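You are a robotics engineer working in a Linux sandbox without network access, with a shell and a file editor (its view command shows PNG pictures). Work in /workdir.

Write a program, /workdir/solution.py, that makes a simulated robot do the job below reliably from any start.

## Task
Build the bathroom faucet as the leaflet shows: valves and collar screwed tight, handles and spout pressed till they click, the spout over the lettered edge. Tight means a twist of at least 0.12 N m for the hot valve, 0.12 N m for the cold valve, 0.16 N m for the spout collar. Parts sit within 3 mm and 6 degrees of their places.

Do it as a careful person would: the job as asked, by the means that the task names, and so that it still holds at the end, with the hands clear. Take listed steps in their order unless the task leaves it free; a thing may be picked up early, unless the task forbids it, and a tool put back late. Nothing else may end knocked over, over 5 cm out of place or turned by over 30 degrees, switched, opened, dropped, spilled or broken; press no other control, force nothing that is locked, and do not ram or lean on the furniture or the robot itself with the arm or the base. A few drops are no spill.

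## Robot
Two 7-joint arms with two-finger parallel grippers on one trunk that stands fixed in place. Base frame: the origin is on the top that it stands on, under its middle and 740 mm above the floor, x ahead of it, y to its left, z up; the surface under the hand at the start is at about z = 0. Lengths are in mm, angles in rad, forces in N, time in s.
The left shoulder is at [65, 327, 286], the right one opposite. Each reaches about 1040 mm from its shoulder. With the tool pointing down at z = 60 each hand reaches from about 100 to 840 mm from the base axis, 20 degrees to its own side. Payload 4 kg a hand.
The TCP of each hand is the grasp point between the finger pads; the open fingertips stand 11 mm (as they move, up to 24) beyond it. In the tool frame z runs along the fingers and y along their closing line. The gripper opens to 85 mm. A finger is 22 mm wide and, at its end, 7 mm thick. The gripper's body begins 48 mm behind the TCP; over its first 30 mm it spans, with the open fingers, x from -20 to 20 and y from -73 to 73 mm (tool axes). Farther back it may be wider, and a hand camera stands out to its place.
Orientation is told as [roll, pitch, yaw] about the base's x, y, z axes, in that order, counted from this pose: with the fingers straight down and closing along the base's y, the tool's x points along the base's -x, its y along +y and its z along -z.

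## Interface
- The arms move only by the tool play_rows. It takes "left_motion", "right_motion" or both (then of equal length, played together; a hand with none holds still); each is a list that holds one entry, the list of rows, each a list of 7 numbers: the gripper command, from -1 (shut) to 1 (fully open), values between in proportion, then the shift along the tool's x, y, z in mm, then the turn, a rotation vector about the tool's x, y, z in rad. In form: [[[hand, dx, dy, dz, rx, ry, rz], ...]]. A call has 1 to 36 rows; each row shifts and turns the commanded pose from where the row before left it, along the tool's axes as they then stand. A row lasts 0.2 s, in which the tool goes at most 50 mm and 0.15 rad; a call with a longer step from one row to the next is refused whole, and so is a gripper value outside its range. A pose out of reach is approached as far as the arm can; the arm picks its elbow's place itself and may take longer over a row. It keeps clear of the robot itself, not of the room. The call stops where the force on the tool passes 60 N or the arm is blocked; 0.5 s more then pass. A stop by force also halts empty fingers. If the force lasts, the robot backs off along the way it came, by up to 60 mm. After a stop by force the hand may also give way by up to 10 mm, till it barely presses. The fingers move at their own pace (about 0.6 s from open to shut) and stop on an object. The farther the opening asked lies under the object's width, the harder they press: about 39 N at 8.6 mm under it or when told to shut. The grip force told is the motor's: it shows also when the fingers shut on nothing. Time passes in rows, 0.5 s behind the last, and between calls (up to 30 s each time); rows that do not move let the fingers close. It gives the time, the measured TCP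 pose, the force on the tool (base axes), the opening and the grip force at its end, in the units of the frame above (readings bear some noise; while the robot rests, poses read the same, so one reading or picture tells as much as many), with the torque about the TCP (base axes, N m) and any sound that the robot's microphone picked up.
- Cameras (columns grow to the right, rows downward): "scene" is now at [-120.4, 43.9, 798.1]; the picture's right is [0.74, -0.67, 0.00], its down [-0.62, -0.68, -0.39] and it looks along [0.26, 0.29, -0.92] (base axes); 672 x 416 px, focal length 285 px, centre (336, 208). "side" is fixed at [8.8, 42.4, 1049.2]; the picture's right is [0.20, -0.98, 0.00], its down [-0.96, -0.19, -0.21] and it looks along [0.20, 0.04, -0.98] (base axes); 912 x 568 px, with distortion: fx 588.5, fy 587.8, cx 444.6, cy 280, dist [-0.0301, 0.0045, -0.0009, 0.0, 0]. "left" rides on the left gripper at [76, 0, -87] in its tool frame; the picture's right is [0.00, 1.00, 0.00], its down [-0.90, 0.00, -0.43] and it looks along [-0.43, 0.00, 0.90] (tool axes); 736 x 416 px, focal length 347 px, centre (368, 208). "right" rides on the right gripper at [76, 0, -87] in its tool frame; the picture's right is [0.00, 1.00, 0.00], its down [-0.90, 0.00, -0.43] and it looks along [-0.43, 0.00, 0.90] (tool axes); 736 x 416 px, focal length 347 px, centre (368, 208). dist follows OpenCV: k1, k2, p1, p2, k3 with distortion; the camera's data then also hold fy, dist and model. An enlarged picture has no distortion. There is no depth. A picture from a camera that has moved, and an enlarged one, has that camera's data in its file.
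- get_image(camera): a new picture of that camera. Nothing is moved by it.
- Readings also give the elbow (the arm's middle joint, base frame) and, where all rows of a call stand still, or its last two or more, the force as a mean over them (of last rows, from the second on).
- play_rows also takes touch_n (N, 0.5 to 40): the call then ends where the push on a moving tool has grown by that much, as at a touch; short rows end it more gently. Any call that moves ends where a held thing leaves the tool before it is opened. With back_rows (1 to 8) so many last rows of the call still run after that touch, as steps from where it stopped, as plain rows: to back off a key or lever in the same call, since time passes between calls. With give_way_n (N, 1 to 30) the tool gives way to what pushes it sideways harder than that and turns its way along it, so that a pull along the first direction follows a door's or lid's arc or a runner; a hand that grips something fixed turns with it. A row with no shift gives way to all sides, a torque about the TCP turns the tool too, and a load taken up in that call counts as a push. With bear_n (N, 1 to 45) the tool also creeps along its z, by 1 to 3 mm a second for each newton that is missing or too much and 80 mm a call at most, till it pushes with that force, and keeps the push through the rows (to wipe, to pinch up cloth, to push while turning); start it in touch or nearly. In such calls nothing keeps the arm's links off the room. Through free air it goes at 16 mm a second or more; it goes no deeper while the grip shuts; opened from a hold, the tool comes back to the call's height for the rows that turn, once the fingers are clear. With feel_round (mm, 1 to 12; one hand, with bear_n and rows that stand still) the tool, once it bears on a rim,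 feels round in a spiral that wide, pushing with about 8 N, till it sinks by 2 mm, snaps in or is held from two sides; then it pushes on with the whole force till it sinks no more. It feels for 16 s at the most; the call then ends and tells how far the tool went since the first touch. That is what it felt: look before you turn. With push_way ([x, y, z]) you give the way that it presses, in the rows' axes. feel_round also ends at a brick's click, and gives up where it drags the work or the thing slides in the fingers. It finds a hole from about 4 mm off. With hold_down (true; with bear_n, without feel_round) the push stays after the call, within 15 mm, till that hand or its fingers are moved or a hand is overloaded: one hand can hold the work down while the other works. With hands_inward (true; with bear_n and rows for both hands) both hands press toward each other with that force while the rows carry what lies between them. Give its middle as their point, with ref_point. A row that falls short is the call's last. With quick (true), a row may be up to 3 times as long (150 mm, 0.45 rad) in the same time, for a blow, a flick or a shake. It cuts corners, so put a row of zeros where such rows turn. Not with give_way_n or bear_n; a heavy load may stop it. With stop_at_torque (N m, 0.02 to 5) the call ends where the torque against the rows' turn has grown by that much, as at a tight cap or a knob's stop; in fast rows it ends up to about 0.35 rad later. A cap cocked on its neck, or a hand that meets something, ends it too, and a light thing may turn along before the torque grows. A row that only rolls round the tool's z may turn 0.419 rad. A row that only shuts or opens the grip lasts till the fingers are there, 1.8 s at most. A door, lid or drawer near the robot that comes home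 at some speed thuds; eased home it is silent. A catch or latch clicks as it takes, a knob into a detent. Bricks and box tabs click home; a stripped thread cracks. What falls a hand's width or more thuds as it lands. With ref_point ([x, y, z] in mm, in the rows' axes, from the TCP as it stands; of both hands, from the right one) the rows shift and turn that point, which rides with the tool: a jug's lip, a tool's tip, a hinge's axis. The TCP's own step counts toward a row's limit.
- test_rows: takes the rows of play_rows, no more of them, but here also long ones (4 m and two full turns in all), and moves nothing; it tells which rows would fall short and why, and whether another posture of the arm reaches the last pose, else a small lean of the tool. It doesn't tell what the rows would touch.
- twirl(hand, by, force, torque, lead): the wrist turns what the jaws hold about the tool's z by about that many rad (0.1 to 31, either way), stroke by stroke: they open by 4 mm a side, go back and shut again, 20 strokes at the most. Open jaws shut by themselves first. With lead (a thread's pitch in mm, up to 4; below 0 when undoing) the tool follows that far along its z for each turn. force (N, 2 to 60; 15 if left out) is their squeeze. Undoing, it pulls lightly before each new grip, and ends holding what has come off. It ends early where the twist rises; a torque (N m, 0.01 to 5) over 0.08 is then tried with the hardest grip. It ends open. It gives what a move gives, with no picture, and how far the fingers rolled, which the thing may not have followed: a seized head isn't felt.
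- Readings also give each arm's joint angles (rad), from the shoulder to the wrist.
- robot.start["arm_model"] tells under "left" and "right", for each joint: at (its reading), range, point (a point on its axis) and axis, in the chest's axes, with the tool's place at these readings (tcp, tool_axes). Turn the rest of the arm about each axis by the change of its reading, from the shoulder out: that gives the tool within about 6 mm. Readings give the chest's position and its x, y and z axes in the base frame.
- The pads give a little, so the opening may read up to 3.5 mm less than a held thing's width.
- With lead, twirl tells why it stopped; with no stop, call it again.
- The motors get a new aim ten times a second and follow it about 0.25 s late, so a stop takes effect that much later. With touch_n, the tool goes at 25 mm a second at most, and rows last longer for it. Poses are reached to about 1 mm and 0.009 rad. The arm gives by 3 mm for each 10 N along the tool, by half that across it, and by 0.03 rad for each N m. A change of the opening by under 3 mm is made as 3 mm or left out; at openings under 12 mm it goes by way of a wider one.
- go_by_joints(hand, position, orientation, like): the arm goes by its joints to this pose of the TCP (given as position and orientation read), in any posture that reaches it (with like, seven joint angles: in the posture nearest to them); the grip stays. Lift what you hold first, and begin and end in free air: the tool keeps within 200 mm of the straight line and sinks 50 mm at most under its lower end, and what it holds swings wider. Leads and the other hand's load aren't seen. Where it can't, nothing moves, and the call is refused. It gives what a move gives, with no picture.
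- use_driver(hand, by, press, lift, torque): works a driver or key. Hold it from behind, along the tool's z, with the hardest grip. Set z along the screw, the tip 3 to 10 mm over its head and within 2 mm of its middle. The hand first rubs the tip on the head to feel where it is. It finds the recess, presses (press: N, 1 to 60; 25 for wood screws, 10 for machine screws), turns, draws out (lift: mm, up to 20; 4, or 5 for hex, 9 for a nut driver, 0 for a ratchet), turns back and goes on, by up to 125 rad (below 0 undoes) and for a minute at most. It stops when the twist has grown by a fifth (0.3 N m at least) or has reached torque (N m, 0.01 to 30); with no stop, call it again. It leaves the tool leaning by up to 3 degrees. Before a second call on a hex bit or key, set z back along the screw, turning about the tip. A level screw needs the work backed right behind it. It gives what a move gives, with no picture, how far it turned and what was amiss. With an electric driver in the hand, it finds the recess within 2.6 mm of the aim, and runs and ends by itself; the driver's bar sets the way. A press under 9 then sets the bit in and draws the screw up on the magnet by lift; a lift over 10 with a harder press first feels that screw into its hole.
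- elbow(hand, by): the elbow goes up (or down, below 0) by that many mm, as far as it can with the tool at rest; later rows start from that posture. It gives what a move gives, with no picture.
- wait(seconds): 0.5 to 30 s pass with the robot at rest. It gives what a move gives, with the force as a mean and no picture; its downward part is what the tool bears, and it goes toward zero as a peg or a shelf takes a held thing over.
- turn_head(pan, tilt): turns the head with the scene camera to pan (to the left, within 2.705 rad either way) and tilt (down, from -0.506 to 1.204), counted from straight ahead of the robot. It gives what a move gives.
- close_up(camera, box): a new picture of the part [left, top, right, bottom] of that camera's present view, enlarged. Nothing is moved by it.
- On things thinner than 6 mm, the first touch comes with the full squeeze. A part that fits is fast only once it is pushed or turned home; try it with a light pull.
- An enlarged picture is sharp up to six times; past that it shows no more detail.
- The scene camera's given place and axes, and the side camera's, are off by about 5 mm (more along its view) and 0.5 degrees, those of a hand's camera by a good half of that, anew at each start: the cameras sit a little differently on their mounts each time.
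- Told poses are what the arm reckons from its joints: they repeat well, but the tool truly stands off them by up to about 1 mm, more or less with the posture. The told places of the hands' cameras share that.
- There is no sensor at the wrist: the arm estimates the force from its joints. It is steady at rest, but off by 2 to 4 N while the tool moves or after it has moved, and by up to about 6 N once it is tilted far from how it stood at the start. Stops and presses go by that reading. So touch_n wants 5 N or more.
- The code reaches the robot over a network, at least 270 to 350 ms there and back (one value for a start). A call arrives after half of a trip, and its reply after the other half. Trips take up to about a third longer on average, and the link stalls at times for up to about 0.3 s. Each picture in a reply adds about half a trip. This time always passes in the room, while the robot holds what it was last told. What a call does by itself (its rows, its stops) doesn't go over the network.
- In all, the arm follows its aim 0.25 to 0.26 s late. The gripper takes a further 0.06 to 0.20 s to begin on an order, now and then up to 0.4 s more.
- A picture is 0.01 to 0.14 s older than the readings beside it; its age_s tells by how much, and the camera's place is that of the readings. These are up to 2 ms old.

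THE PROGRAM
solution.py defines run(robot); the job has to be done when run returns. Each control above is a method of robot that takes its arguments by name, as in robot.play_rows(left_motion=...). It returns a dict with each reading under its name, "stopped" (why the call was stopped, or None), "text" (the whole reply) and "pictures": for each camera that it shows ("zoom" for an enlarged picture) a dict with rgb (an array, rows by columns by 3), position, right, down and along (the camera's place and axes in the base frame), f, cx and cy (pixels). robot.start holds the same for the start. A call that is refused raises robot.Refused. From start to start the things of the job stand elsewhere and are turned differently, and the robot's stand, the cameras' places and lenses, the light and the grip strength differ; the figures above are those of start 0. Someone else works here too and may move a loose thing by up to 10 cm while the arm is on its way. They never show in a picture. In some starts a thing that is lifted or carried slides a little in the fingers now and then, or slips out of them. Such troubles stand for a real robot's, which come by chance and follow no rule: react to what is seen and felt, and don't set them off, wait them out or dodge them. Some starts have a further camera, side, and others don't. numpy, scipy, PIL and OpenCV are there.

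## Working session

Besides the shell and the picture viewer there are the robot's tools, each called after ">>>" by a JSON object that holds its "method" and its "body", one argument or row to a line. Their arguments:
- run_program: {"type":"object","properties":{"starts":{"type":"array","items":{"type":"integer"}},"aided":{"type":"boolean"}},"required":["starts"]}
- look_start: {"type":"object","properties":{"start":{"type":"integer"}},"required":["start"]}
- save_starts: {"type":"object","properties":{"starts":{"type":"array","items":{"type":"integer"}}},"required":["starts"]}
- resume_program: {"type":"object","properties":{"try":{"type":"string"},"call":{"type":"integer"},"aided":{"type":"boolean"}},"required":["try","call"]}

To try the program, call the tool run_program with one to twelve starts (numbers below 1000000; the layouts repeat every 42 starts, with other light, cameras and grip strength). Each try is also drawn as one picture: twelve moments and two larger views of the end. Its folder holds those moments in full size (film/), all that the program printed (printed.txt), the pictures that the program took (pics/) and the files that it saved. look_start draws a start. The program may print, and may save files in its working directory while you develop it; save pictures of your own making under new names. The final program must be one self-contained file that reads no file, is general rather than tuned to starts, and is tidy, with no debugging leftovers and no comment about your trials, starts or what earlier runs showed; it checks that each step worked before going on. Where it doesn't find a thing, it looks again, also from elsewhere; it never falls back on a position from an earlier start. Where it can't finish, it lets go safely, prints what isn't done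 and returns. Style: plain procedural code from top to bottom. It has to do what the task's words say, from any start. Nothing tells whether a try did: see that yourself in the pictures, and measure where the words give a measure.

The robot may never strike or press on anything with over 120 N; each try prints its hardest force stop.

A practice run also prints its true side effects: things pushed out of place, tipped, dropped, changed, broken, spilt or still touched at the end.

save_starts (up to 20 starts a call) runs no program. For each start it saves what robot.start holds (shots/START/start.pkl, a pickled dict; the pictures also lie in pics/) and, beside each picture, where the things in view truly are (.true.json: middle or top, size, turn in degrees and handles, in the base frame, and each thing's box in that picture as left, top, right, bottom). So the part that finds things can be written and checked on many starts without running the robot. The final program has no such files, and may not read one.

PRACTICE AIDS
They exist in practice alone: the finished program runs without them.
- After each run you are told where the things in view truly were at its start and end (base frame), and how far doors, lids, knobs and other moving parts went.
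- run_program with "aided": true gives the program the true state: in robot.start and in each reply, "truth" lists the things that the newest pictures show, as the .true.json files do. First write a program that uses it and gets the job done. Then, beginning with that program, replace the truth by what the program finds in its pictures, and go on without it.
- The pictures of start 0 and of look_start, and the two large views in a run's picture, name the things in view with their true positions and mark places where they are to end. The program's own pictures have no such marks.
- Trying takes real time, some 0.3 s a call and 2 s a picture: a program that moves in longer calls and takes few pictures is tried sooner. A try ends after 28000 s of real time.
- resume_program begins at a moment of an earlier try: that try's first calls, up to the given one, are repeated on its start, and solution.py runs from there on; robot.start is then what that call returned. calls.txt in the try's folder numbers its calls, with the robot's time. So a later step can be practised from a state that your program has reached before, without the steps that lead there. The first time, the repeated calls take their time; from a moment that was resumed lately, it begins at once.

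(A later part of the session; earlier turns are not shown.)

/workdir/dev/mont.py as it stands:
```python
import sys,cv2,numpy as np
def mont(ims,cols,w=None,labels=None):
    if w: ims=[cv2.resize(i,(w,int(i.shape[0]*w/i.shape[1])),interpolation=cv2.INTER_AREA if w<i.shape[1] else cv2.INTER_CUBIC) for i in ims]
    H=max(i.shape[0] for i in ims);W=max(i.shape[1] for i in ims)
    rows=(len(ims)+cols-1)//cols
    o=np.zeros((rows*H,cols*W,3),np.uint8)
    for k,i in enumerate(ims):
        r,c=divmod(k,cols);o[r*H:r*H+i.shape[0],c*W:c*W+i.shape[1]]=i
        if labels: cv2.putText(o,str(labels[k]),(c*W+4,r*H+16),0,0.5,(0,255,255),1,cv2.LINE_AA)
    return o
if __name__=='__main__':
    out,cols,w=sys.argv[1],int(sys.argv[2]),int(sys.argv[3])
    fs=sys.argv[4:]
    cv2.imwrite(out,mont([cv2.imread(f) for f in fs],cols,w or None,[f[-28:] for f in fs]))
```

View /workdir/view/a.png

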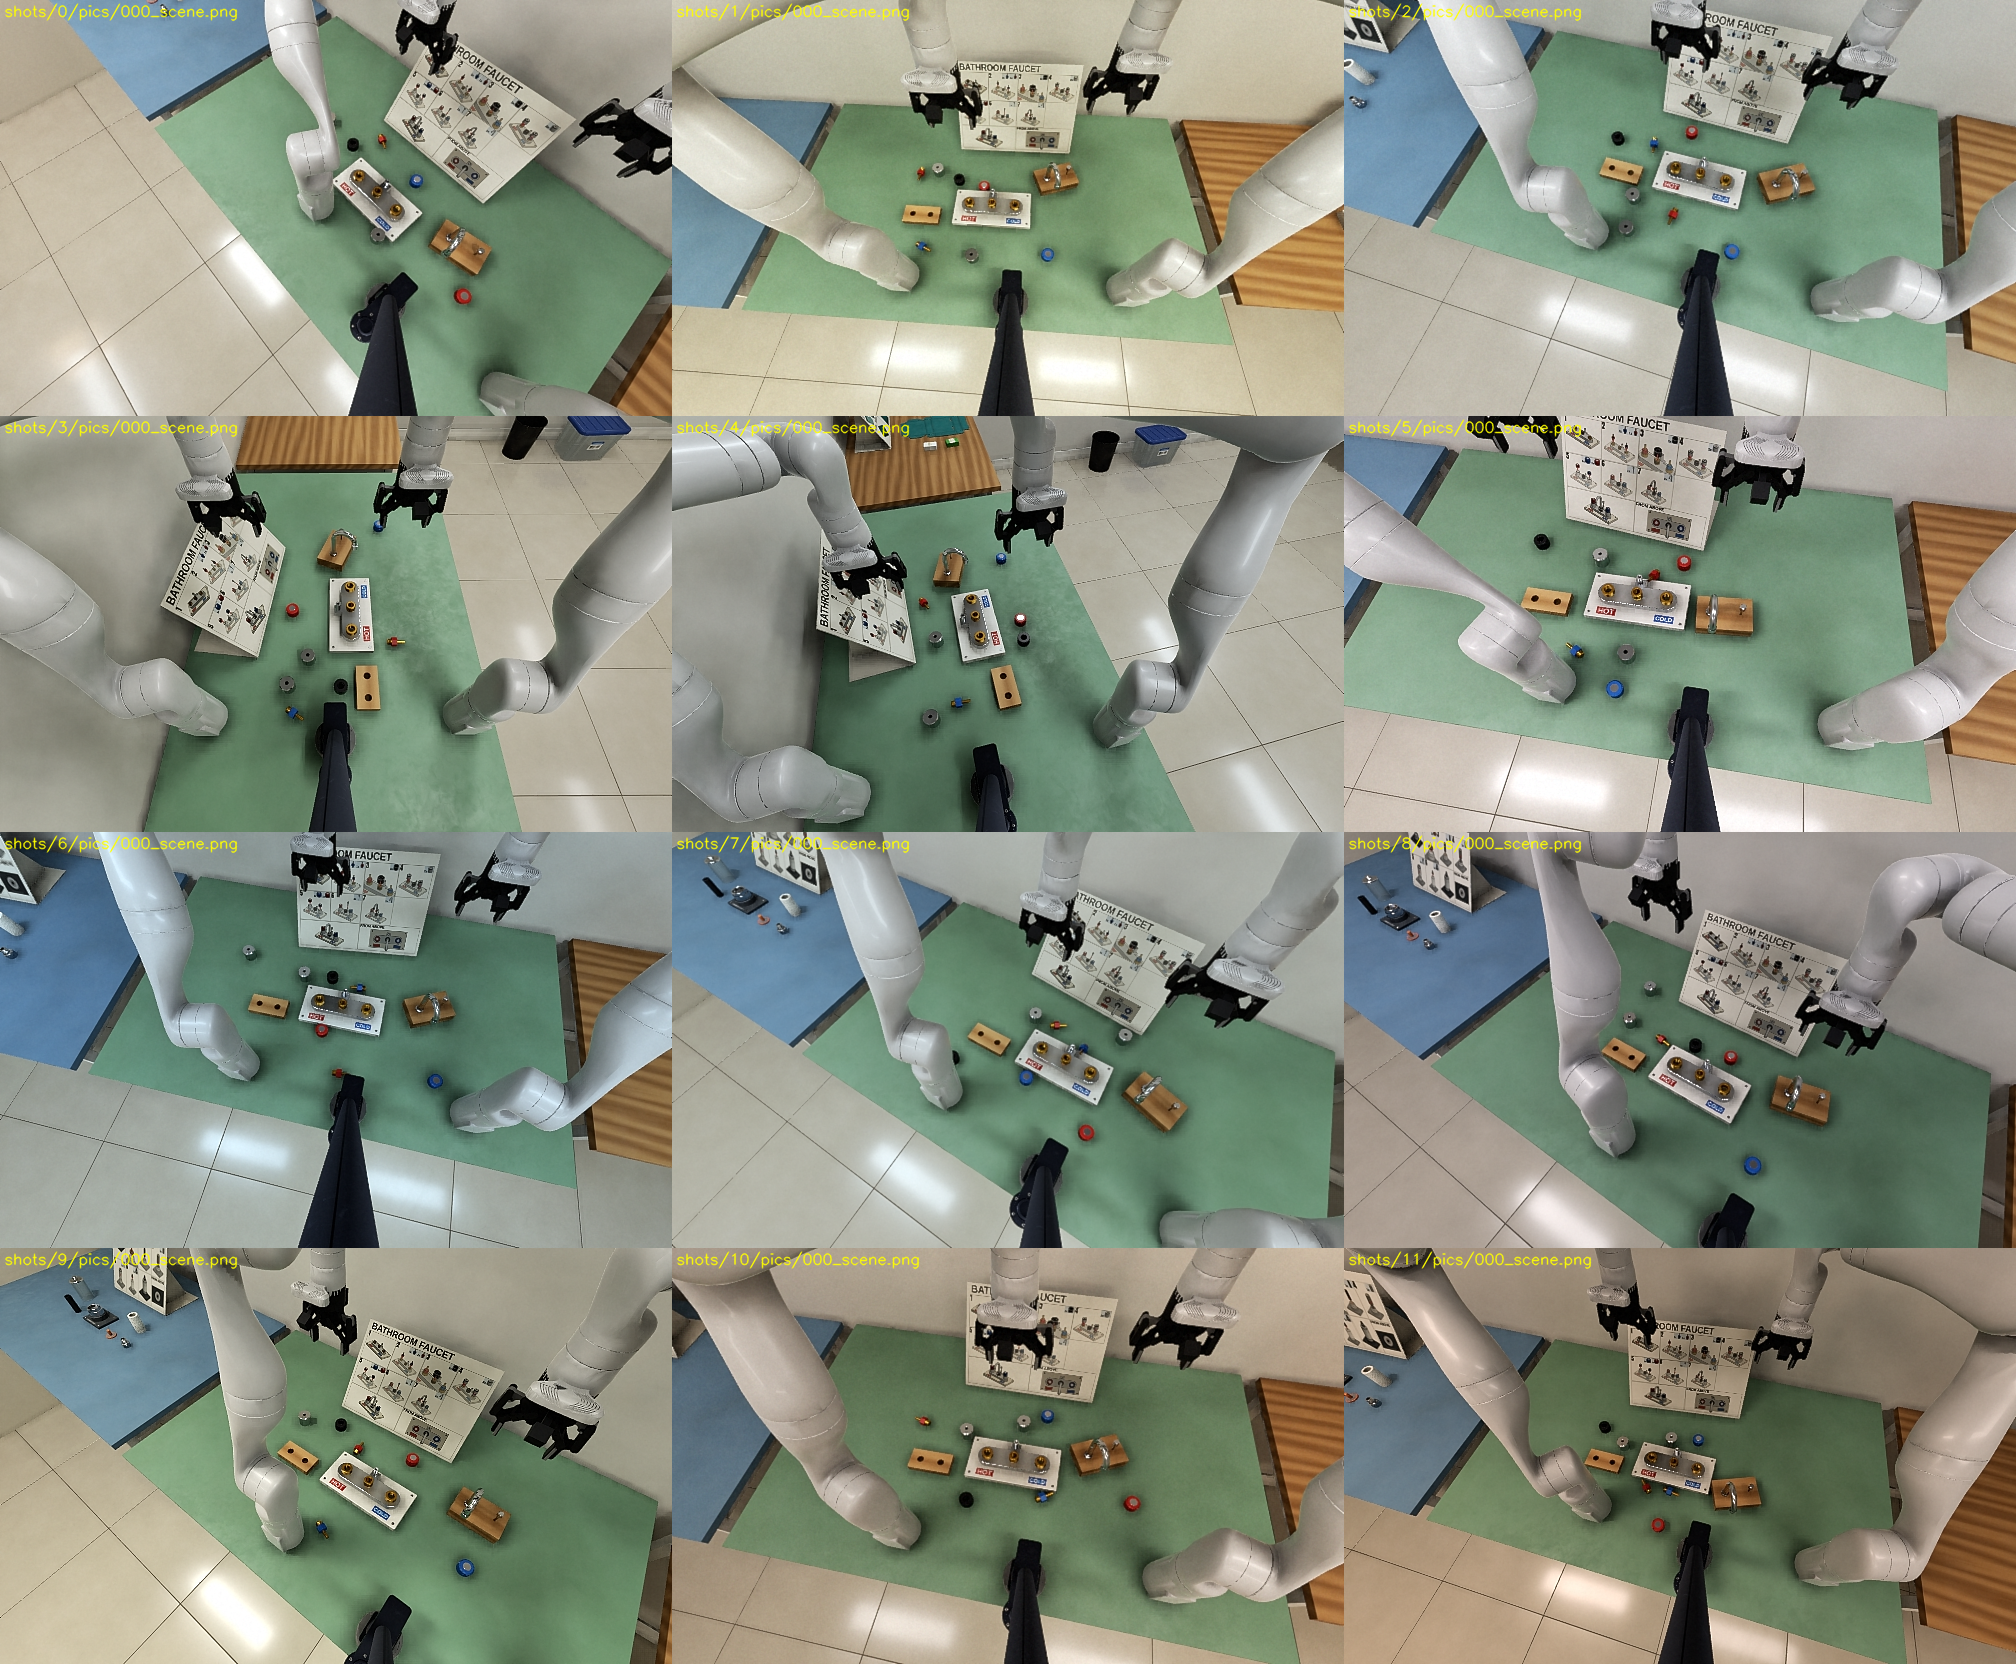

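```bash
cd /workdir; python3 dev/mont.py view/a.png 5 400 $(for s in $(seq 12 41); do echo shots/$s/pics/000_side.png; done); cat > dev/truth2.py <<'E'
import json,glob,pickle
for s in range(42):
    T={}
    for f in sorted(glob.glob(f'shots/{s}/pics/*.true.json')):
        for t in json.load(open(f))['things']:
            T[(t['name'],tuple(t['centre']))]=t
    o=''
    for k in sorted(T):
        t=T[k]
        n=''.join(w[0] for w in t['name'].split())
        if n in('pr','fs'):continue
        c=t['centre']
        o+=f" {n}({c[0]:.0f},{c[1]:.0f}"+(f",y{t['yaw']:.0f}" if n in('sb','l','vb') else '')+(f",t{t['tilt']}" if t['tilt'] not in(0,90) else '')+')'
    print(s,o)
E
python3 dev/truth2.py
```

```text
0  cfh(334,183) hfh(166,-127) hv(363,355) l(528,207,y-90) sb(263,-37,y-79) sc(282,412) vb(162,465,y-90) vc(117,139) vc(291,535)
1  cfh(150,-107) cv(150,286) hfh(386,117) hv(426,358) l(657,17,y-89) sb(433,-136,y-70) sc(410,211) vb(262,315,y-90) vc(129,128) vc(443,292)
2  cfh(112,-61) cv(378,250) hfh(457,148) hv(165,125) l(610,51,y-92) sb(355,-167,y-59) sc(370,368) vb(262,315,y-90) vc(94,235) vc(191,251)
3  cfh(741,-164) cv(65,105) hfh(381,131) hv(271,-180) l(446,295,y-7) sb(621,-9,y-22) sc(137,-15) vb(135,-88,y0) vc(141,129) vc(221,76)
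4  cfh(737,-193) cv(221,42) hfh(447,-189) hv(591,108) l(578,264,y4) sb(723,3,y-18) sc(372,-179) vb(235,-88,y0) vc(193,123) vc(435,84)
5  cfh(64,186) cv(144,308) hfh(435,80) hv(377,155,t66) l(613,229,y-97) sb(290,-45,y-85) sc(443,488) vb(262,415,y-90) vc(150,177) vc(414,307)
6  cfh(132,-232) cv(394,47) hfh(216,127) hv(94,40) l(641,91,y-83) sb(360,-188,y-64) sc(414,138) vb(262,315,y-90) vc(402,232) vc(446,443)
7  cfh(208,155) cv(374,52,t63) hfh(155,-54) hv(419,154) l(643,113,y-96) sb(328,-179,y-107) sc(152,373) vb(262,315,y-90) vc(409,234) vc(479,-38)
8  cfh(173,8) cv(148,513) hfh(419,191) hv(366,394) l(630,235,y-90) sb(394,-28,y-79) sc(401,301) vb(262,465,y-90) vc(372,525) vc(520,550)
9  cfh(260,-95) cv(122,255) hfh(469,172) hv(408,332) l(628,282,y-89) sb(416,-63,y-91) sc(449,435) vb(262,465,y-90) vc(159,556) vc(395,548)
10  cfh(480,5) cv(217,-20) hfh(240,-254) hv(395,385) l(661,82,y-90) sb(370,-156,y-64) sc(168,186) vb(262,315,y-90) vc(377,236) vc(436,74)
11  cfh(375,76) cv(165,115) hfh(53,124) hv(163,201) l(584,169,y-84) sb(211,-82,y-70) sc(339,417) vb(212,365,y-90) vc(290,325) vc(350,168)
12  cfh(100,45) cv(379,230) hfh(445,272) l(597,339,y-88) sb(317,31,y-97) sc(334,499) vb(212,515,y-90) vc(134,430) vc(367,396)
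13  cfh(123,-151) cv(397,161) hfh(163,3) hv(417,59) l(641,71,y-95) sb(367,-251,y-72) sc(414,-126) vc(143,228) vc(345,269)
14  cfh(415,-84) cv(221,-58) hfh(165,-171) hv(388,135) l(625,26,y-78) sb(285,-264,y-83) sc(430,-7) vc(74,222) vc(164,76)
15  cfh(403,197) cv(454,389) hfh(214,235) hv(352,447) l(635,316,y-92) sb(447,17,y-76) sc(419,283) vb(262,515,y-90) vc(174,389) vc(374,560)
16  cfh(208,7) cv(180,368) hfh(314,12) hv(172,280) l(623,174,y-84) sb(423,60,y-105) sc(358,512) vb(262,465,y-90) vc(313,617) vc(432,448)
17  cfh(401,-133) cv(364,398) hfh(112,-166) hv(106,20) l(548,195,y-87) sb(294,-73,y-84) sc(358,262) vb(212,365,y-90) vc(121,204) vc(376,194)
18  cfh(308,47) cv(305,230) hfh(321,117) hv(282,394) l(539,166,y-90) sb(185,-2,y-122) sc(69,453) vb(162,465,y-90) vc(43,237) vc(311,512)
19  cfh(485,-47) cv(187,252) hfh(388,193) hv(88,212) l(644,266,y-95) sb(367,-22,y-110) sc(395,498) vb(262,465,y-90) vc(419,300) vc(425,412)
20  cfh(162,182) cv(246,556) hfh(415,-152) hv(364,445) l(645,140,y-88) sb(297,-34,y-85) sc(364,513) vb(262,415,y-90) vc(160,297) vc(402,34)
21  cfh(116,-36) cv(264,83) hfh(9,199) hv(11,433) l(519,260,y-92) sb(328,-45,y-117) sc(338,304) vb(212,465,y-90) vc(245,612) vc(367,584)
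22  cfh(368,28) cv(283,160) hfh(135,26) hv(350,190) l(537,236,y-86) sb(266,-47,y-98) sc(297,295) vc(293,441) vc(347,551)
23  cfh(491,75) cv(332,514) hfh(118,-47) hv(184,196) l(634,189,y-88) sb(317,4,y-87) sc(433,588) vb(262,515,y-90) vc(173,482) vc(445,521)
24  cfh(132,-127) cv(389,246) hfh(113,195) hv(314,345) l(554,241,y-91) sb(302,8,y-118) sc(357,459) vb(162,415,y-90) vc(244,524) vc(293,265)
25  cfh(309,-146) cv(387,296) hfh(76,132) hv(338,452) l(618,140,y-101) sb(281,-22,y-81) sc(532,450) vb(262,465,y-90) vc(418,122) vc(435,410)
26  cfh(218,-34) cv(182,294) hfh(194,-186) hv(221,184) l(640,133,y-88) sb(420,-156,y-130) sc(392,226) vb(262,315,y-90) vc(403,30) vc(465,275)
27  cfh(201,-33) cv(163,122) hfh(190,47) hv(84,177) l(642,138,y-87) sb(318,-164,y-77) sc(478,358) vb(262,315,y-90) vc(199,197) vc(388,295)
28  cfh(405,137) cv(439,425) hfh(128,134) hv(186,297) l(621,164,y-80) sb(268,-108,y-122) sc(404,248) vb(262,415,y-90) vc(345,543) vc(386,357)
29  cfh(114,-107) cv(379,210) hfh(227,-286) hv(435,165) l(665,-9,y-89) sb(378,-272,y-100) sc(423,361) vc(174,216) vc(407,-79)
30  cfh(104,-225) cv(219,41) hfh(234,-176) hv(522,157) l(608,-134,y-80) sb(343,-294,y-98) sc(140,62) vb(262,215,y-90) vc(56,130) vc(385,369)
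31  cfh(81,-113) cv(215,106) hfh(261,-274) hv(441,407) l(617,112,y-89) sb(339,-140,y-93) sc(428,268) vc(67,134) vc(442,74)
32  cfh(30,-175) cv(429,247) hfh(167,-107) hv(421,-93) l(617,24,y-82) sb(374,-278,y-73) sc(383,119) vc(57,159) vc(127,43)
33  cfh(385,-163) cv(92,29) hfh(144,115) hv(28,102) l(589,133,y-91) sb(240,-258,y-62) sc(392,315) vb(212,265,y-90) vc(86,241) vc(306,293)
34  cfh(214,274) hfh(238,-16) hv(385,478) l(636,367,y-99) sb(435,40,y-88) sc(449,257) vb(262,515,y-90) vc(416,175) vc(461,328)
35  cfh(70,-197) cv(395,224) hfh(280,-301) hv(391,-11) l(648,183,y-89) sb(422,-140,y-109) sc(404,332) vb(262,315,y-90) vc(334,305) vc(395,77)
36  cfh(209,189) cv(163,255) hfh(169,38) hv(523,542) l(624,225,y-87) sb(408,-50,y-62) sc(447,438) vb(262,465,y-90) vc(162,325) vc(393,249)
37  cfh(416,313) cv(356,397) hfh(476,-122) hv(147,500) l(638,154,y-95) sb(410,18,y-63) sc(162,371) vb(262,465,y-90) vc(276,600) vc(382,492)
38  cfh(406,-170) cv(342,-65) hfh(90,-175) hv(357,16) l(574,-51,y-88) sb(366,-339,y-60) sc(291,331) vc(62,211) vc(346,168)
39  cfh(207,64) cv(156,128) hfh(455,37) l(648,129,y-94) sb(367,-119,y-96) sc(346,420) vb(262,415,y-90) vc(159,315) vc(493,271)
40  cfh(228,-90) cv(285,485) hfh(181,216) hv(545,375) l(623,68,y-96) sb(318,-217,y-73) sc(464,76) vb(262,315,y-90) vc(199,59) vc(366,315)
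41  cfh(789,-226) cv(319,-72) hfh(585,65) hv(479,79) l(446,291,y1) sb(683,-53,y24) sc(270,-189) vb(235,-88,y0) vc(355,-221) vc(466,-139)
```

View /workdir/view/a.png

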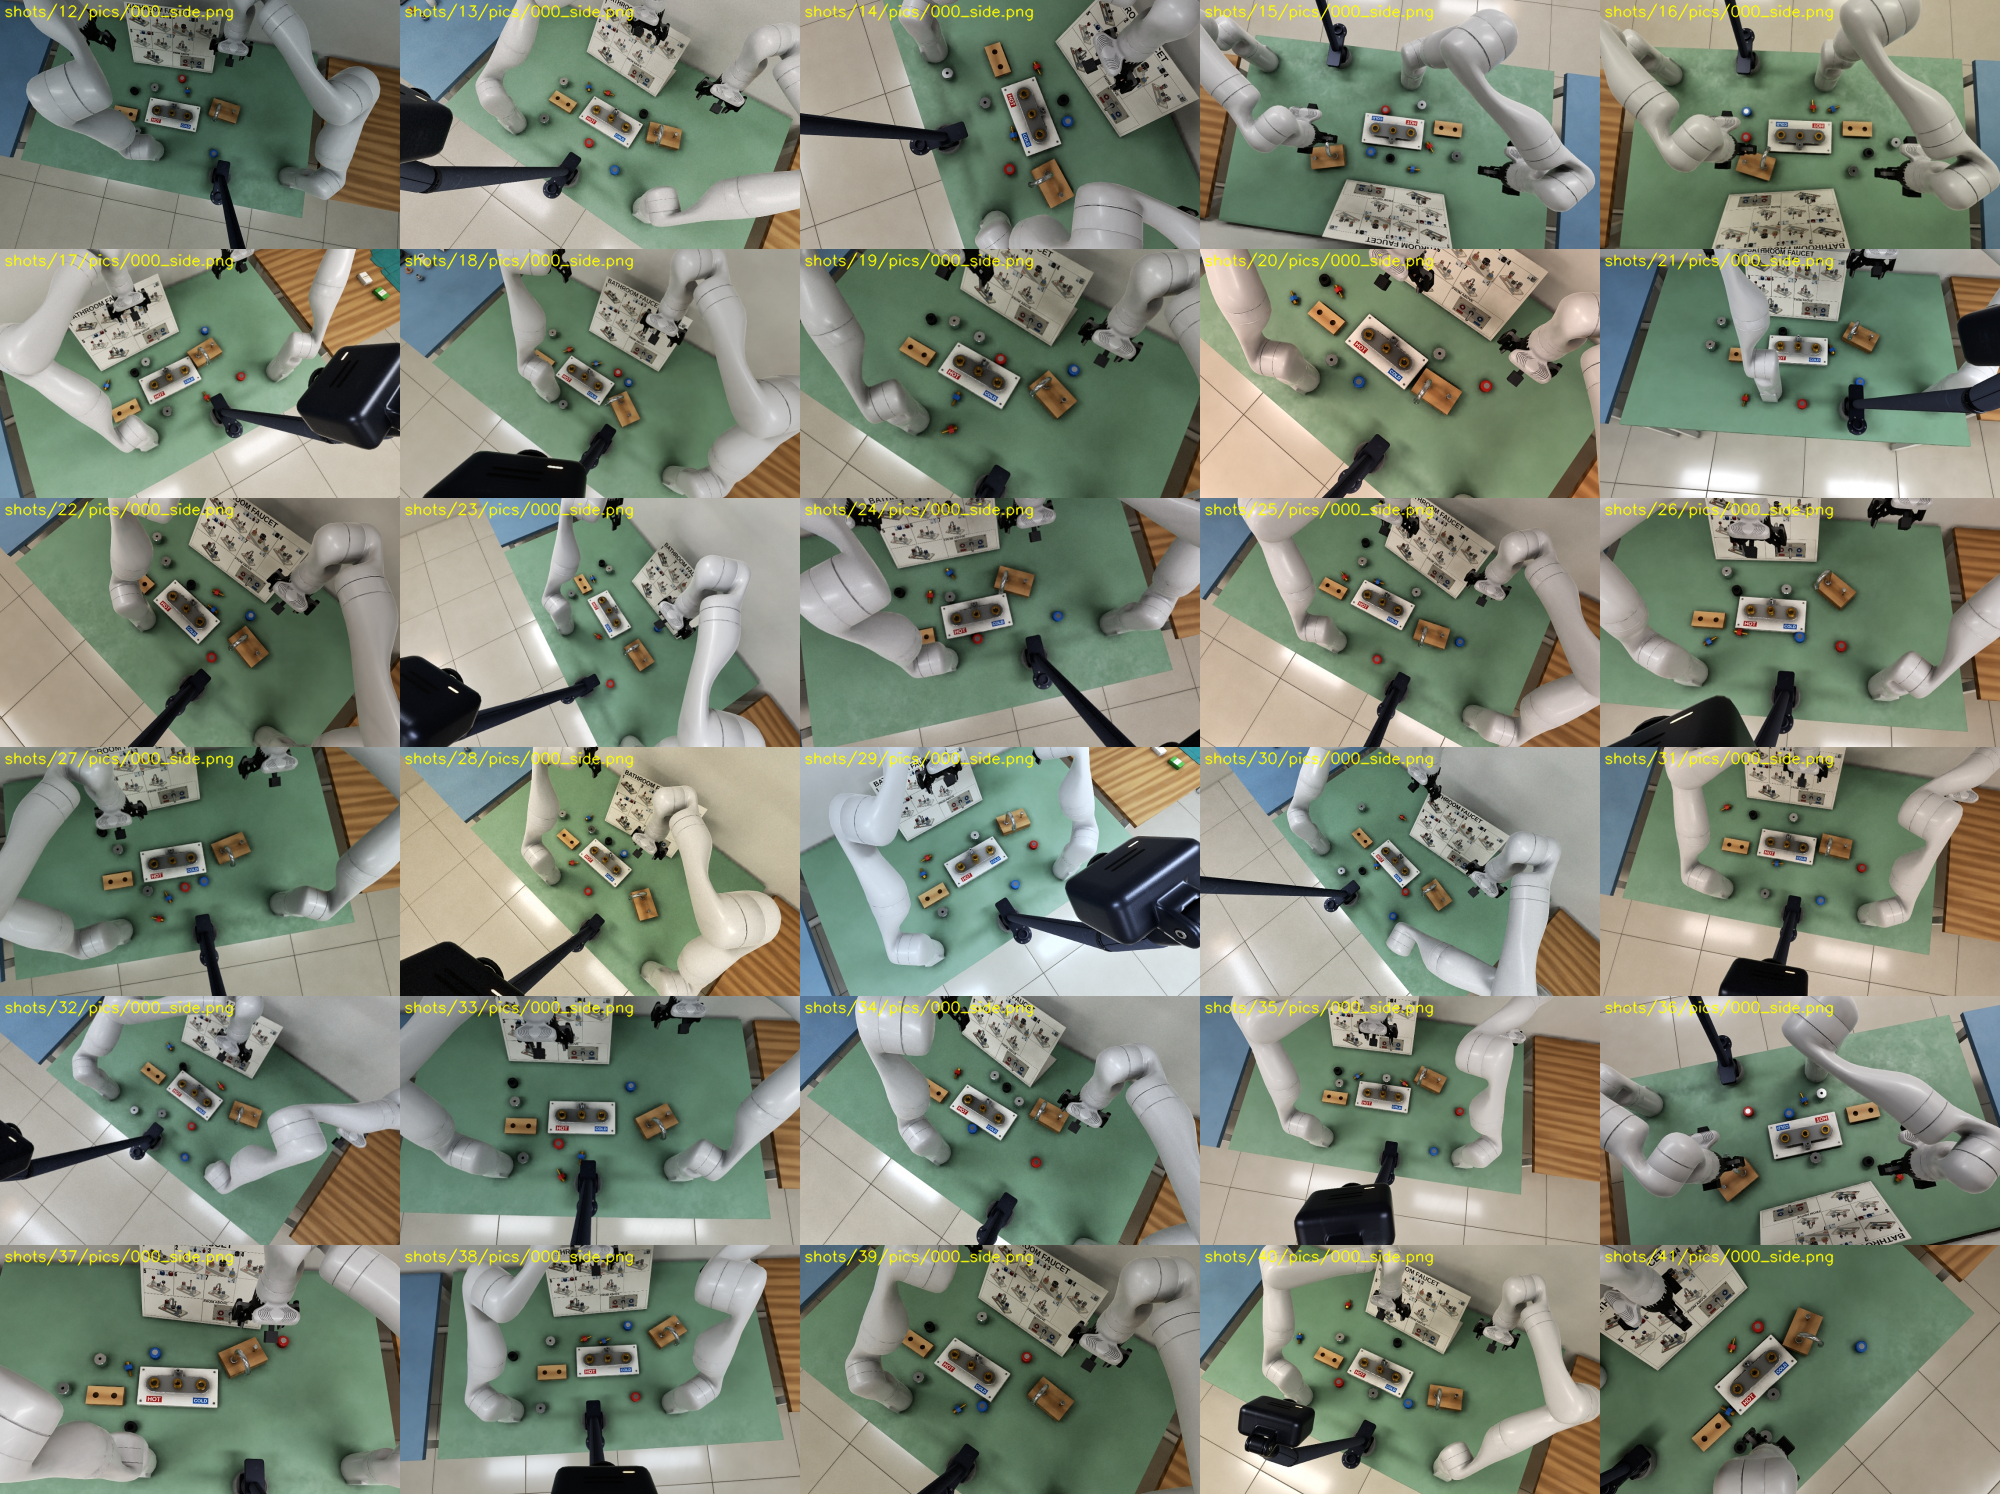

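```bash
cd /workdir; cat > solution.py <<'E'
import numpy as np
def run(robot):
    print([m for m in dir(robot) if not m.startswith('_')])
    r=robot.turn_head(pan=0.0,tilt=0.85)
    print(r['text'])
    r=robot.get_image(camera='scene')
    r=robot.close_up(camera='scene',box=[280,120,440,250])
    print(r['text'], {k:(v['rgb'].shape,v['f'],v['cx'],v['cy']) for k,v in r['pictures'].items()})
    r=robot.play_rows(left_motion=[[[1,0,40,-10,0,0,0]]*6])
    print(r['text'], list(r['pictures']))
    r=robot.close_up(camera='scene',box=[280,120,440,250])
    r=robot.close_up(camera='side',box=[0,0,912,568])
E
```

```text
(no output)
```

>>> {"method": "run_program", "body": {
  "starts": [1]
}}

```text
start 1: the program ran to its end; ended at 7 s after 6 calls; force stops 0; side effects: none; picture: runs/004_start1/film.png
truly, at the start (base frame, mm): valve cover middle [129.0, 128.0, 19.0], turned 120.0 degrees; valve cover middle [443.0, 292.0, 19.0], turned -29.0 degrees; plug rod middle [446.0, -174.0, 41.0], turned -70.0 degrees; hot valve middle [426.0, 358.0, 12.0], turned -94.0 degrees; hot faucet handle middle [386.0, 117.0, 13.0], turned -105.0 degrees; cold valve middle [150.0, 286.0, 12.0], turned -23.0 degrees; cold faucet handle middle [150.0, -107.0, 13.0], turned -143.0 degrees; spout collar middle [410.0, 211.0, 13.0], turned 176.0 degrees; faucet spout middle [387.0, -115.0, 80.0], turned -70.0 degrees; spout block middle [433.0, -136.0, 17.0], turned -70.0 degrees; valve block middle [262.0, 315.0, 10.0], turned -90.0 degrees; leaflet middle [657.0, 17.0, 133.0], turned -89.0 degrees
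truly, at the end (base frame, mm): valve cover middle [129.0, 128.0, 19.0], turned 120.0 degrees; valve cover middle [443.0, 292.0, 19.0], turned -29.0 degrees; plug rod middle [446.0, -174.0, 41.0], turned -70.0 degrees; hot valve middle [426.0, 358.0, 12.0], turned -94.0 degrees; hot faucet handle middle [386.0, 117.0, 13.0], turned -105.0 degrees; cold valve middle [150.0, 286.0, 12.0], turned -23.0 degrees; cold faucet handle middle [150.0, -107.0, 13.0], turned -143.0 degrees; spout collar middle [410.0, 211.0, 13.0], turned 176.0 degrees; faucet spout middle [387.0, -115.0, 80.0], turned -70.0 degrees; spout block middle [433.0, -136.0, 17.0], turned -70.0 degrees; valve block middle [262.0, 315.0, 10.0], turned -90.0 degrees; leaflet middle [657.0, 17.0, 133.0], turned -89.0 degrees
['Refused', 'start']
clock: 1.4
left_position: [341.0, 159.0, 360.2]
left_orientation: [0.0, 0.002, 0.0]
left_force: [0.2, 0.0, -0.3]
left_ft_torque: [0.0, 0.01, 0.01]
left_gripper_width: 85.3
left_grip_force: 0.0
left_joint angles: [0.204, 0.054, -0.36, 1.637, 0.019, 1.456, 2.576]
left_elbow: [80.9, 332.0, 706.0]
right_position: [410.1, -208.4, 363.9]
right_orientation: [0.0, -0.002, 0.0]
right_force: [-0.1, 0.0, 0.1]
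right_ft_torque: [-0.02, 0.0, 0.03]
right_gripper_width: 85.3
right_grip_force: 0.1
right_joint angles: [-0.576, 0.358, -1.281, 1.501, 0.342, 1.534, 2.442]
right_elbow: [172.9, -415.0, 682.0]
chest position: [0.1, -0.1, 285.9]
chest axes: [[1.0, 0.0, 0.0], [0.0, 1.0, 0.0], [0.0, 0.0, 1.0]]
head pan, tilt: [0.0, 0.85]
3.20 times; it has an f, cx and cy of its own {'zoom': ((416, 672, 3), 823.7, 259.2, 281.6)}
clock: 5.9
left_position: [341.3, 399.4, 419.9]
left_orientation: [-0.003, 0.001, -0.002]
left_force: [-1.3, 0.2, -0.6]
left_ft_torque: [-0.08, -0.25, 0.0]
left_gripper_width: 85.3
left_grip_force: 0.1
left_joint angles: [1.21, -0.265, 1.115, 1.576, 0.237, 1.684, 3.063]
left_elbow: [31.1, 431.0, 692.8]
right_position: [410.0, -208.4, 363.9]
right_orientation: [0.0, -0.002, -0.002]
right_force: [0.2, 0.2, 0.2]
right_ft_torque: [-0.02, 0.03, 0.05]
right_gripper_width: 85.3
right_grip_force: 0.0
right_joint angles: [-0.578, 0.356, -1.281, 1.503, 0.342, 1.534, 2.442]
right_elbow: [172.9, -415.0, 682.0]
left joints allow a turn about the tool's z of: [0.698, -6.283]
chest position: [0.1, -0.1, 285.9]
chest axes: [[1.0, 0.0, 0.0], [0.0, 1.0, 0.0], [0.0, 0.0, 1.0]]
head pan, tilt: [0.0, 0.85] []
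```

```bash
cd /workdir; ls -R runs/004_start1; cat runs/004_start1/calls.txt
```

```text
runs/004_start1:
calls.txt
film
film.png
pics
printed.txt
solution.py

runs/004_start1/film:
00_0s.png
01_0s.png
02_2s.png
03_2s.png
04_2s.png
05_2s.png
06_7s.png
07_7s.png
08_7s.png
09_7s.png
10_7s.png
11_7s.png

runs/004_start1/pics:
000_left.json
000_left.png
000_right.json
000_right.png
000_scene.json
000_scene.png
000_side.json
000_side.png
002_scene.json
002_scene.png
003_zoom.json
003_zoom.png
005_zoom.json
005_zoom.png
006_zoom.json
006_zoom.png
1 1.4 s turn_head
2 1.7 s get_image
3 2.3 s close_up
4 5.9 s play_rows
5 6.3 s close_up
6 6.8 s close_up
```

View /workdir/runs/004_start1/pics/005_zoom.png

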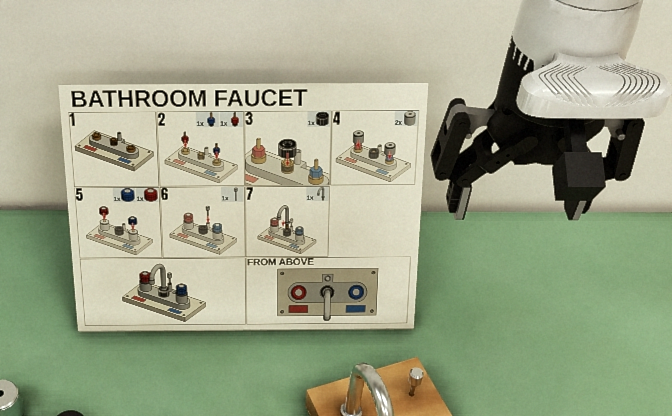

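```bash
cd /workdir; cat > dev/lib0.py <<'E'
import math
import numpy as np
import cv2
from scipy.spatial.transform import Rotation as Rot

R0 = np.diag([-1.0, 1.0, -1.0])
class S: pass
st = S()
def call(name, **kw):
    r = getattr(st.robot, name)(**kw)
    if 'left_position' in r: st.last = r
    return r
def pose(h):
    return np.array(st.last[h+'_position'], float), Rot.from_euler('xyz', st.last[h+'_orientation']).as_matrix() @ R0
def down(yaw, pitch=0.0):
    return (Rot.from_euler('z', yaw) * Rot.from_euler('y', pitch)).as_matrix() @ R0
def rows_to(p, R, p1, R1, g, step=45, turn=0.14):
    rv = Rot.from_matrix(R.T @ R1).as_rotvec()
    n = max(1, int(math.ceil(np.linalg.norm(p1-p)/step)), int(math.ceil(np.linalg.norm(rv)/turn)))
    rows = []
    dR = Rot.from_rotvec(rv/n).as_matrix()
    for i in range(n):
        rows.append([g, *(R.T @ ((p1-p)/n)), *(rv/n)])
        R = R @ dR
    return [[float(x) for x in r] for r in rows]
def play(h, rows, **kw):
    for i in range(0, len(rows), 36):
        r = call('play_rows', **{h+'_motion': [rows[i:i+36]]}, **kw)
        if r['stopped']: print('STOP', r['stopped']); break
    return r
def move(h, p1, R1=None, g=None, step=45, turn=0.14, **kw):
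    p, R = pose(h)
    if g is None: g = st.grip[h]
    st.grip[h] = g
    return play(h, rows_to(p, R, np.array(p1, float), R if R1 is None else R1, g, step, turn), **kw)
def proj(c, P):
    d = np.asarray(P, float) - c['position']
    z = d @ c['along']
    return np.stack([c['cx'] + c['f']*(d @ c['right'])/z, c['cy'] + c['f']*(d @ c['down'])/z], -1)
def zoom(cam, P, half):
    c = call('get_image', camera=cam)['pictures'][cam]
    u = proj(c, P); z = (np.asarray(P)-c['position']) @ c['along']
    H, W = c['rgb'].shape[:2]
    hy = half*c['f']/z; hx = hy*W/H
    x = np.clip(u[0], hx, W-hx); y = np.clip(u[1], hy, H-hy)
    return call('close_up', camera=cam, box=[float(x-hx), float(y-hy), float(x+hx), float(y+hy)])['pictures']['zoom']
CAM = np.array([76., 0, -87]); CAMZ = np.array([-0.43, 0, 0.903])
def look_pose(P, R, dist):
    return np.asarray(P, float) - R @ (CAM + CAMZ*dist)
def init(robot):
    st.robot = robot; st.last = robot.start; st.grip = {'left': 1.0, 'right': 1.0}
def brief(h):
    r = st.last
    return f"t{r['clock']:.1f} p{r[h+'_position']} o{r[h+'_orientation']} F{r[h+'_force']} T{r[h+'_ft_torque']} w{r[h+'_gripper_width']} g{r[h+'_grip_force']} stop={r['stopped']}"
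def extra(r):
    keep=[l for l in r['text'].split('\n') if not l.startswith(('clock','left_','right_','chest','head'))]
    return ' | '.join(keep)
E
cat dev/lib0.py > solution.py; cat >> solution.py <<'E'
def run(robot):
    init(robot)
    print(robot.start.get('truth'))
    call('turn_head',pan=0.0,tilt=0.85)
    move('left',[341,400,400])
    for b in ([280,135,335,169],[325,135,380,169],[280,158,335,192],[325,158,380,192],[280,178,335,212],[325,178,380,212]):
        call('close_up',camera='scene',box=b)
    # plate
    move('left',look_pose([270,95,50],down(0),230),down(0))
    zoom('left',[270,95,50],70)
    zoom('left',[270,150,50],28)
    zoom('left',[280,95,50],28)
    move('left',look_pose([270,95,50],down(-1.57,0),230),down(-1.57,0))
    zoom('left',[270,95,50],70)
    move('left',look_pose([426,358,12],down(0),220),down(0))
    zoom('left',[426,358,12],30)
    zoom('left',[443,292,19],30)
    move('left',look_pose([400,170,12],down(0),220),down(0))
    zoom('left',[410,211,13],30)
    zoom('left',[386,117,13],30)
    move('left',look_pose([262,315,20],down(0),220),down(0))
    zoom('left',[262,315,20],45)
    move('left',[341,400,300])
    move('right',look_pose([420,-136,80],down(1.0),290),down(1.0))
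    zoom('right',[420,-136,70],90)
    print(st.last.get('truth'))
E
```

```text
(no output)
```

>>> {"method": "run_program", "body": {
  "starts": [1],
  "aided": true
}}

```text
start 1: the program ran to its end; ended at 38 s after 35 calls; force stops 0; side effects: none; picture: runs/005_start1/film.png
truly, at the start (base frame, mm): valve cover middle [129.0, 128.0, 19.0], turned 120.0 degrees; valve cover middle [443.0, 292.0, 19.0], turned -29.0 degrees; plug rod middle [446.0, -174.0, 41.0], turned -70.0 degrees; hot valve middle [426.0, 358.0, 12.0], turned -94.0 degrees; hot faucet handle middle [386.0, 117.0, 13.0], turned -105.0 degrees; cold valve middle [150.0, 286.0, 12.0], turned -23.0 degrees; cold faucet handle middle [150.0, -107.0, 13.0], turned -143.0 degrees; spout collar middle [410.0, 211.0, 13.0], turned 176.0 degrees; faucet spout middle [387.0, -115.0, 80.0], turned -70.0 degrees; spout block middle [433.0, -136.0, 17.0], turned -70.0 degrees; valve block middle [262.0, 315.0, 10.0], turned -90.0 degrees; leaflet middle [657.0, 17.0, 133.0], turned -89.0 degrees
truly, at the end (base frame, mm): valve cover middle [129.0, 128.0, 19.0], turned 120.0 degrees; valve cover middle [443.0, 292.0, 19.0], turned -29.0 degrees; plug rod middle [446.0, -174.0, 41.0], turned -70.0 degrees; hot valve middle [426.0, 358.0, 12.0], turned -94.0 degrees; hot faucet handle middle [386.0, 117.0, 13.0], turned -105.0 degrees; cold valve middle [150.0, 286.0, 12.0], turned -23.0 degrees; cold faucet handle middle [150.0, -107.0, 13.0], turned -143.0 degrees; spout collar middle [410.0, 211.0, 13.0], turned 176.0 degrees; faucet spout middle [387.0, -115.0, 80.0], turned -70.0 degrees; spout block middle [433.0, -136.0, 17.0], turned -70.0 degrees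; valve block middle [262.0, 315.0, 10.0], turned -90.0 degrees; leaflet middle [657.0, 17.0, 133.0], turned -89.0 degrees
e': 'cold faucet handle', 'centre': [150.0, -107.0, 13.0], 'size': [38.0, 38.0, 26.0], 'yaw': -143.0, 'tilt': 0, 'foot_top_z': [0.0, 26.0]}, {'name': 'spout collar', 'centre': [410.0, 211.0, 13.0], 'size': [38.0, 38.0, 26.0], 'yaw': 176.0, 'tilt': 0, 'foot_top_z': [0.0, 27.0]}, {'name': 'faucet spout', 'centre': [387.0, -115.0, 80.0], 'size': [24.0, 92.0, 147.0], 'yaw': -70.0, 'tilt': 2, 'foot_top_z': [5.0, 154.0]}, {'name': 'spout block', 'centre': [433.0, -136.0, 17.0], 'size': [140.0, 90.0, 34.0], 'yaw': -70.0, 'tilt': 0, 'foot_top_z': [0.0, 34.0]}, {'name': 'valve block', 'centre': [262.0, 315.0, 10.0], 'size': [120.0, 60.0, 20.0], 'yaw': -90.0, 'tilt': 0, 'foot_top_z': [0.0, 20.0]}, {'name': 'leaflet', 'centre': [657.0, 17.0, 133.0], 'size': [420.0, 193.0, 265.0], 'yaw': -89.0, 'tilt': 0, 'foot_top_z': [0.0, 265.0]}]
[{'name': 'valve cover', 'centre': [129.0, 128.0, 19.0], 'size': [40.0, 40.0, 37.0], 'yaw': 120.0, 'tilt': 0, 'foot_top_z': [0.0, 37.0]}, {'name': 'valve cover', 'centre': [443.0, 292.0, 19.0], 'size': [40.0, 40.0, 37.0], 'yaw': -29.0, 'tilt': 0, 'foot_top_z': [0.0, 37.0]}, {'name': 'plug rod', 'centre': [446.0, -174.0, 41.0], 'size': [15.0, 15.0, 73.0], 'yaw': -70.0, 'tilt': 0, 'foot_top_z': [4.0, 77.0]}, {'name': 'hot valve', 'centre': [426.0, 358.0, 12.0], 'size': [27.0, 23.0, 52.0], 'yaw': -94.0, 'tilt': 90, 'foot_top_z': [0.0, 23.0]}, {'name': 'hot faucet handle', 'centre': [386.0, 117.0, 13.0], 'size': [38.0, 38.0, 26.0], 'yaw': -105.0, 'tilt': 0, 'foot_top_z': [0.0, 26.0]}, {'name': 'cold valve', 'centre': [150.0, 286.0, 12.0], 'size': [27.0, 23.0, 52.0], 'yaw': -23.0, 'tilt': 90, 'foot_top_z': [0.0, 23.0]}, {'name': 'cold faucet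 handle', 'centre': [150.0, -107.0, 13.0], 'size': [38.0, 38.0, 26.0], 'yaw': -143.0, 'tilt': 0, 'foot_top_z': [0.0, 26.0]}, {'name': 'spout collar', 'centre': [410.0, 211.0, 13.0], 'size': [38.0, 38.0, 26.0], 'yaw': 176.0, 'tilt': 0, 'foot_top_z': [0.0, 27.0]}, {'name': 'faucet spout', 'centre': [387.0, -115.0, 80.0], 'size': [24.0, 92.0, 147.0], 'yaw': -70.0, 'tilt': 2, 'foot_top_z': [5.0, 154.0]}, {'name': 'spout block', 'centre': [433.0, -136.0, 17.0], 'size': [140.0, 90.0, 34.0], 'yaw': -70.0, 'tilt': 0, 'foot_top_z': [0.0, 34.0]}, {'name': 'valve block', 'centre': [262.0, 315.0, 10.0], 'size': [120.0, 60.0, 20.0], 'yaw': -90.0, 'tilt': 0, 'foot_top_z': [0.0, 20.0]}, {'name': 'leaflet', 'centre': [657.0, 17.0, 133.0], 'size': [420.0, 193.0, 265.0], 'yaw': -89.0, 'tilt': 0, 'foot_top_z': [0.0, 265.0]}]
```

```bash
cd /workdir; ls runs/005_start1/pics/*zoom.png | head -30; python3 dev/mont.py view/a.png 2 0 $(ls runs/005_start1/pics/*zoom.png | head -6);  python3 dev/mont.py view/b.png 2 0 $(ls runs/005_start1/pics/*zoom.png | tail -10)
```

```text
runs/005_start1/pics/003_zoom.png
runs/005_start1/pics/005_zoom.png
runs/005_start1/pics/006_zoom.png
runs/005_start1/pics/007_zoom.png
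runs/005_start1/pics/008_zoom.png
runs/005_start1/pics/009_zoom.png
runs/005_start1/pics/013_zoom.png
runs/005_start1/pics/015_zoom.png
runs/005_start1/pics/017_zoom.png
runs/005_start1/pics/021_zoom.png
runs/005_start1/pics/024_zoom.png
runs/005_start1/pics/027_zoom.png
runs/005_start1/pics/030_zoom.png
runs/005_start1/pics/032_zoom.png
runs/005_start1/pics/036_zoom.png
runs/005_start1/pics/041_zoom.png
```

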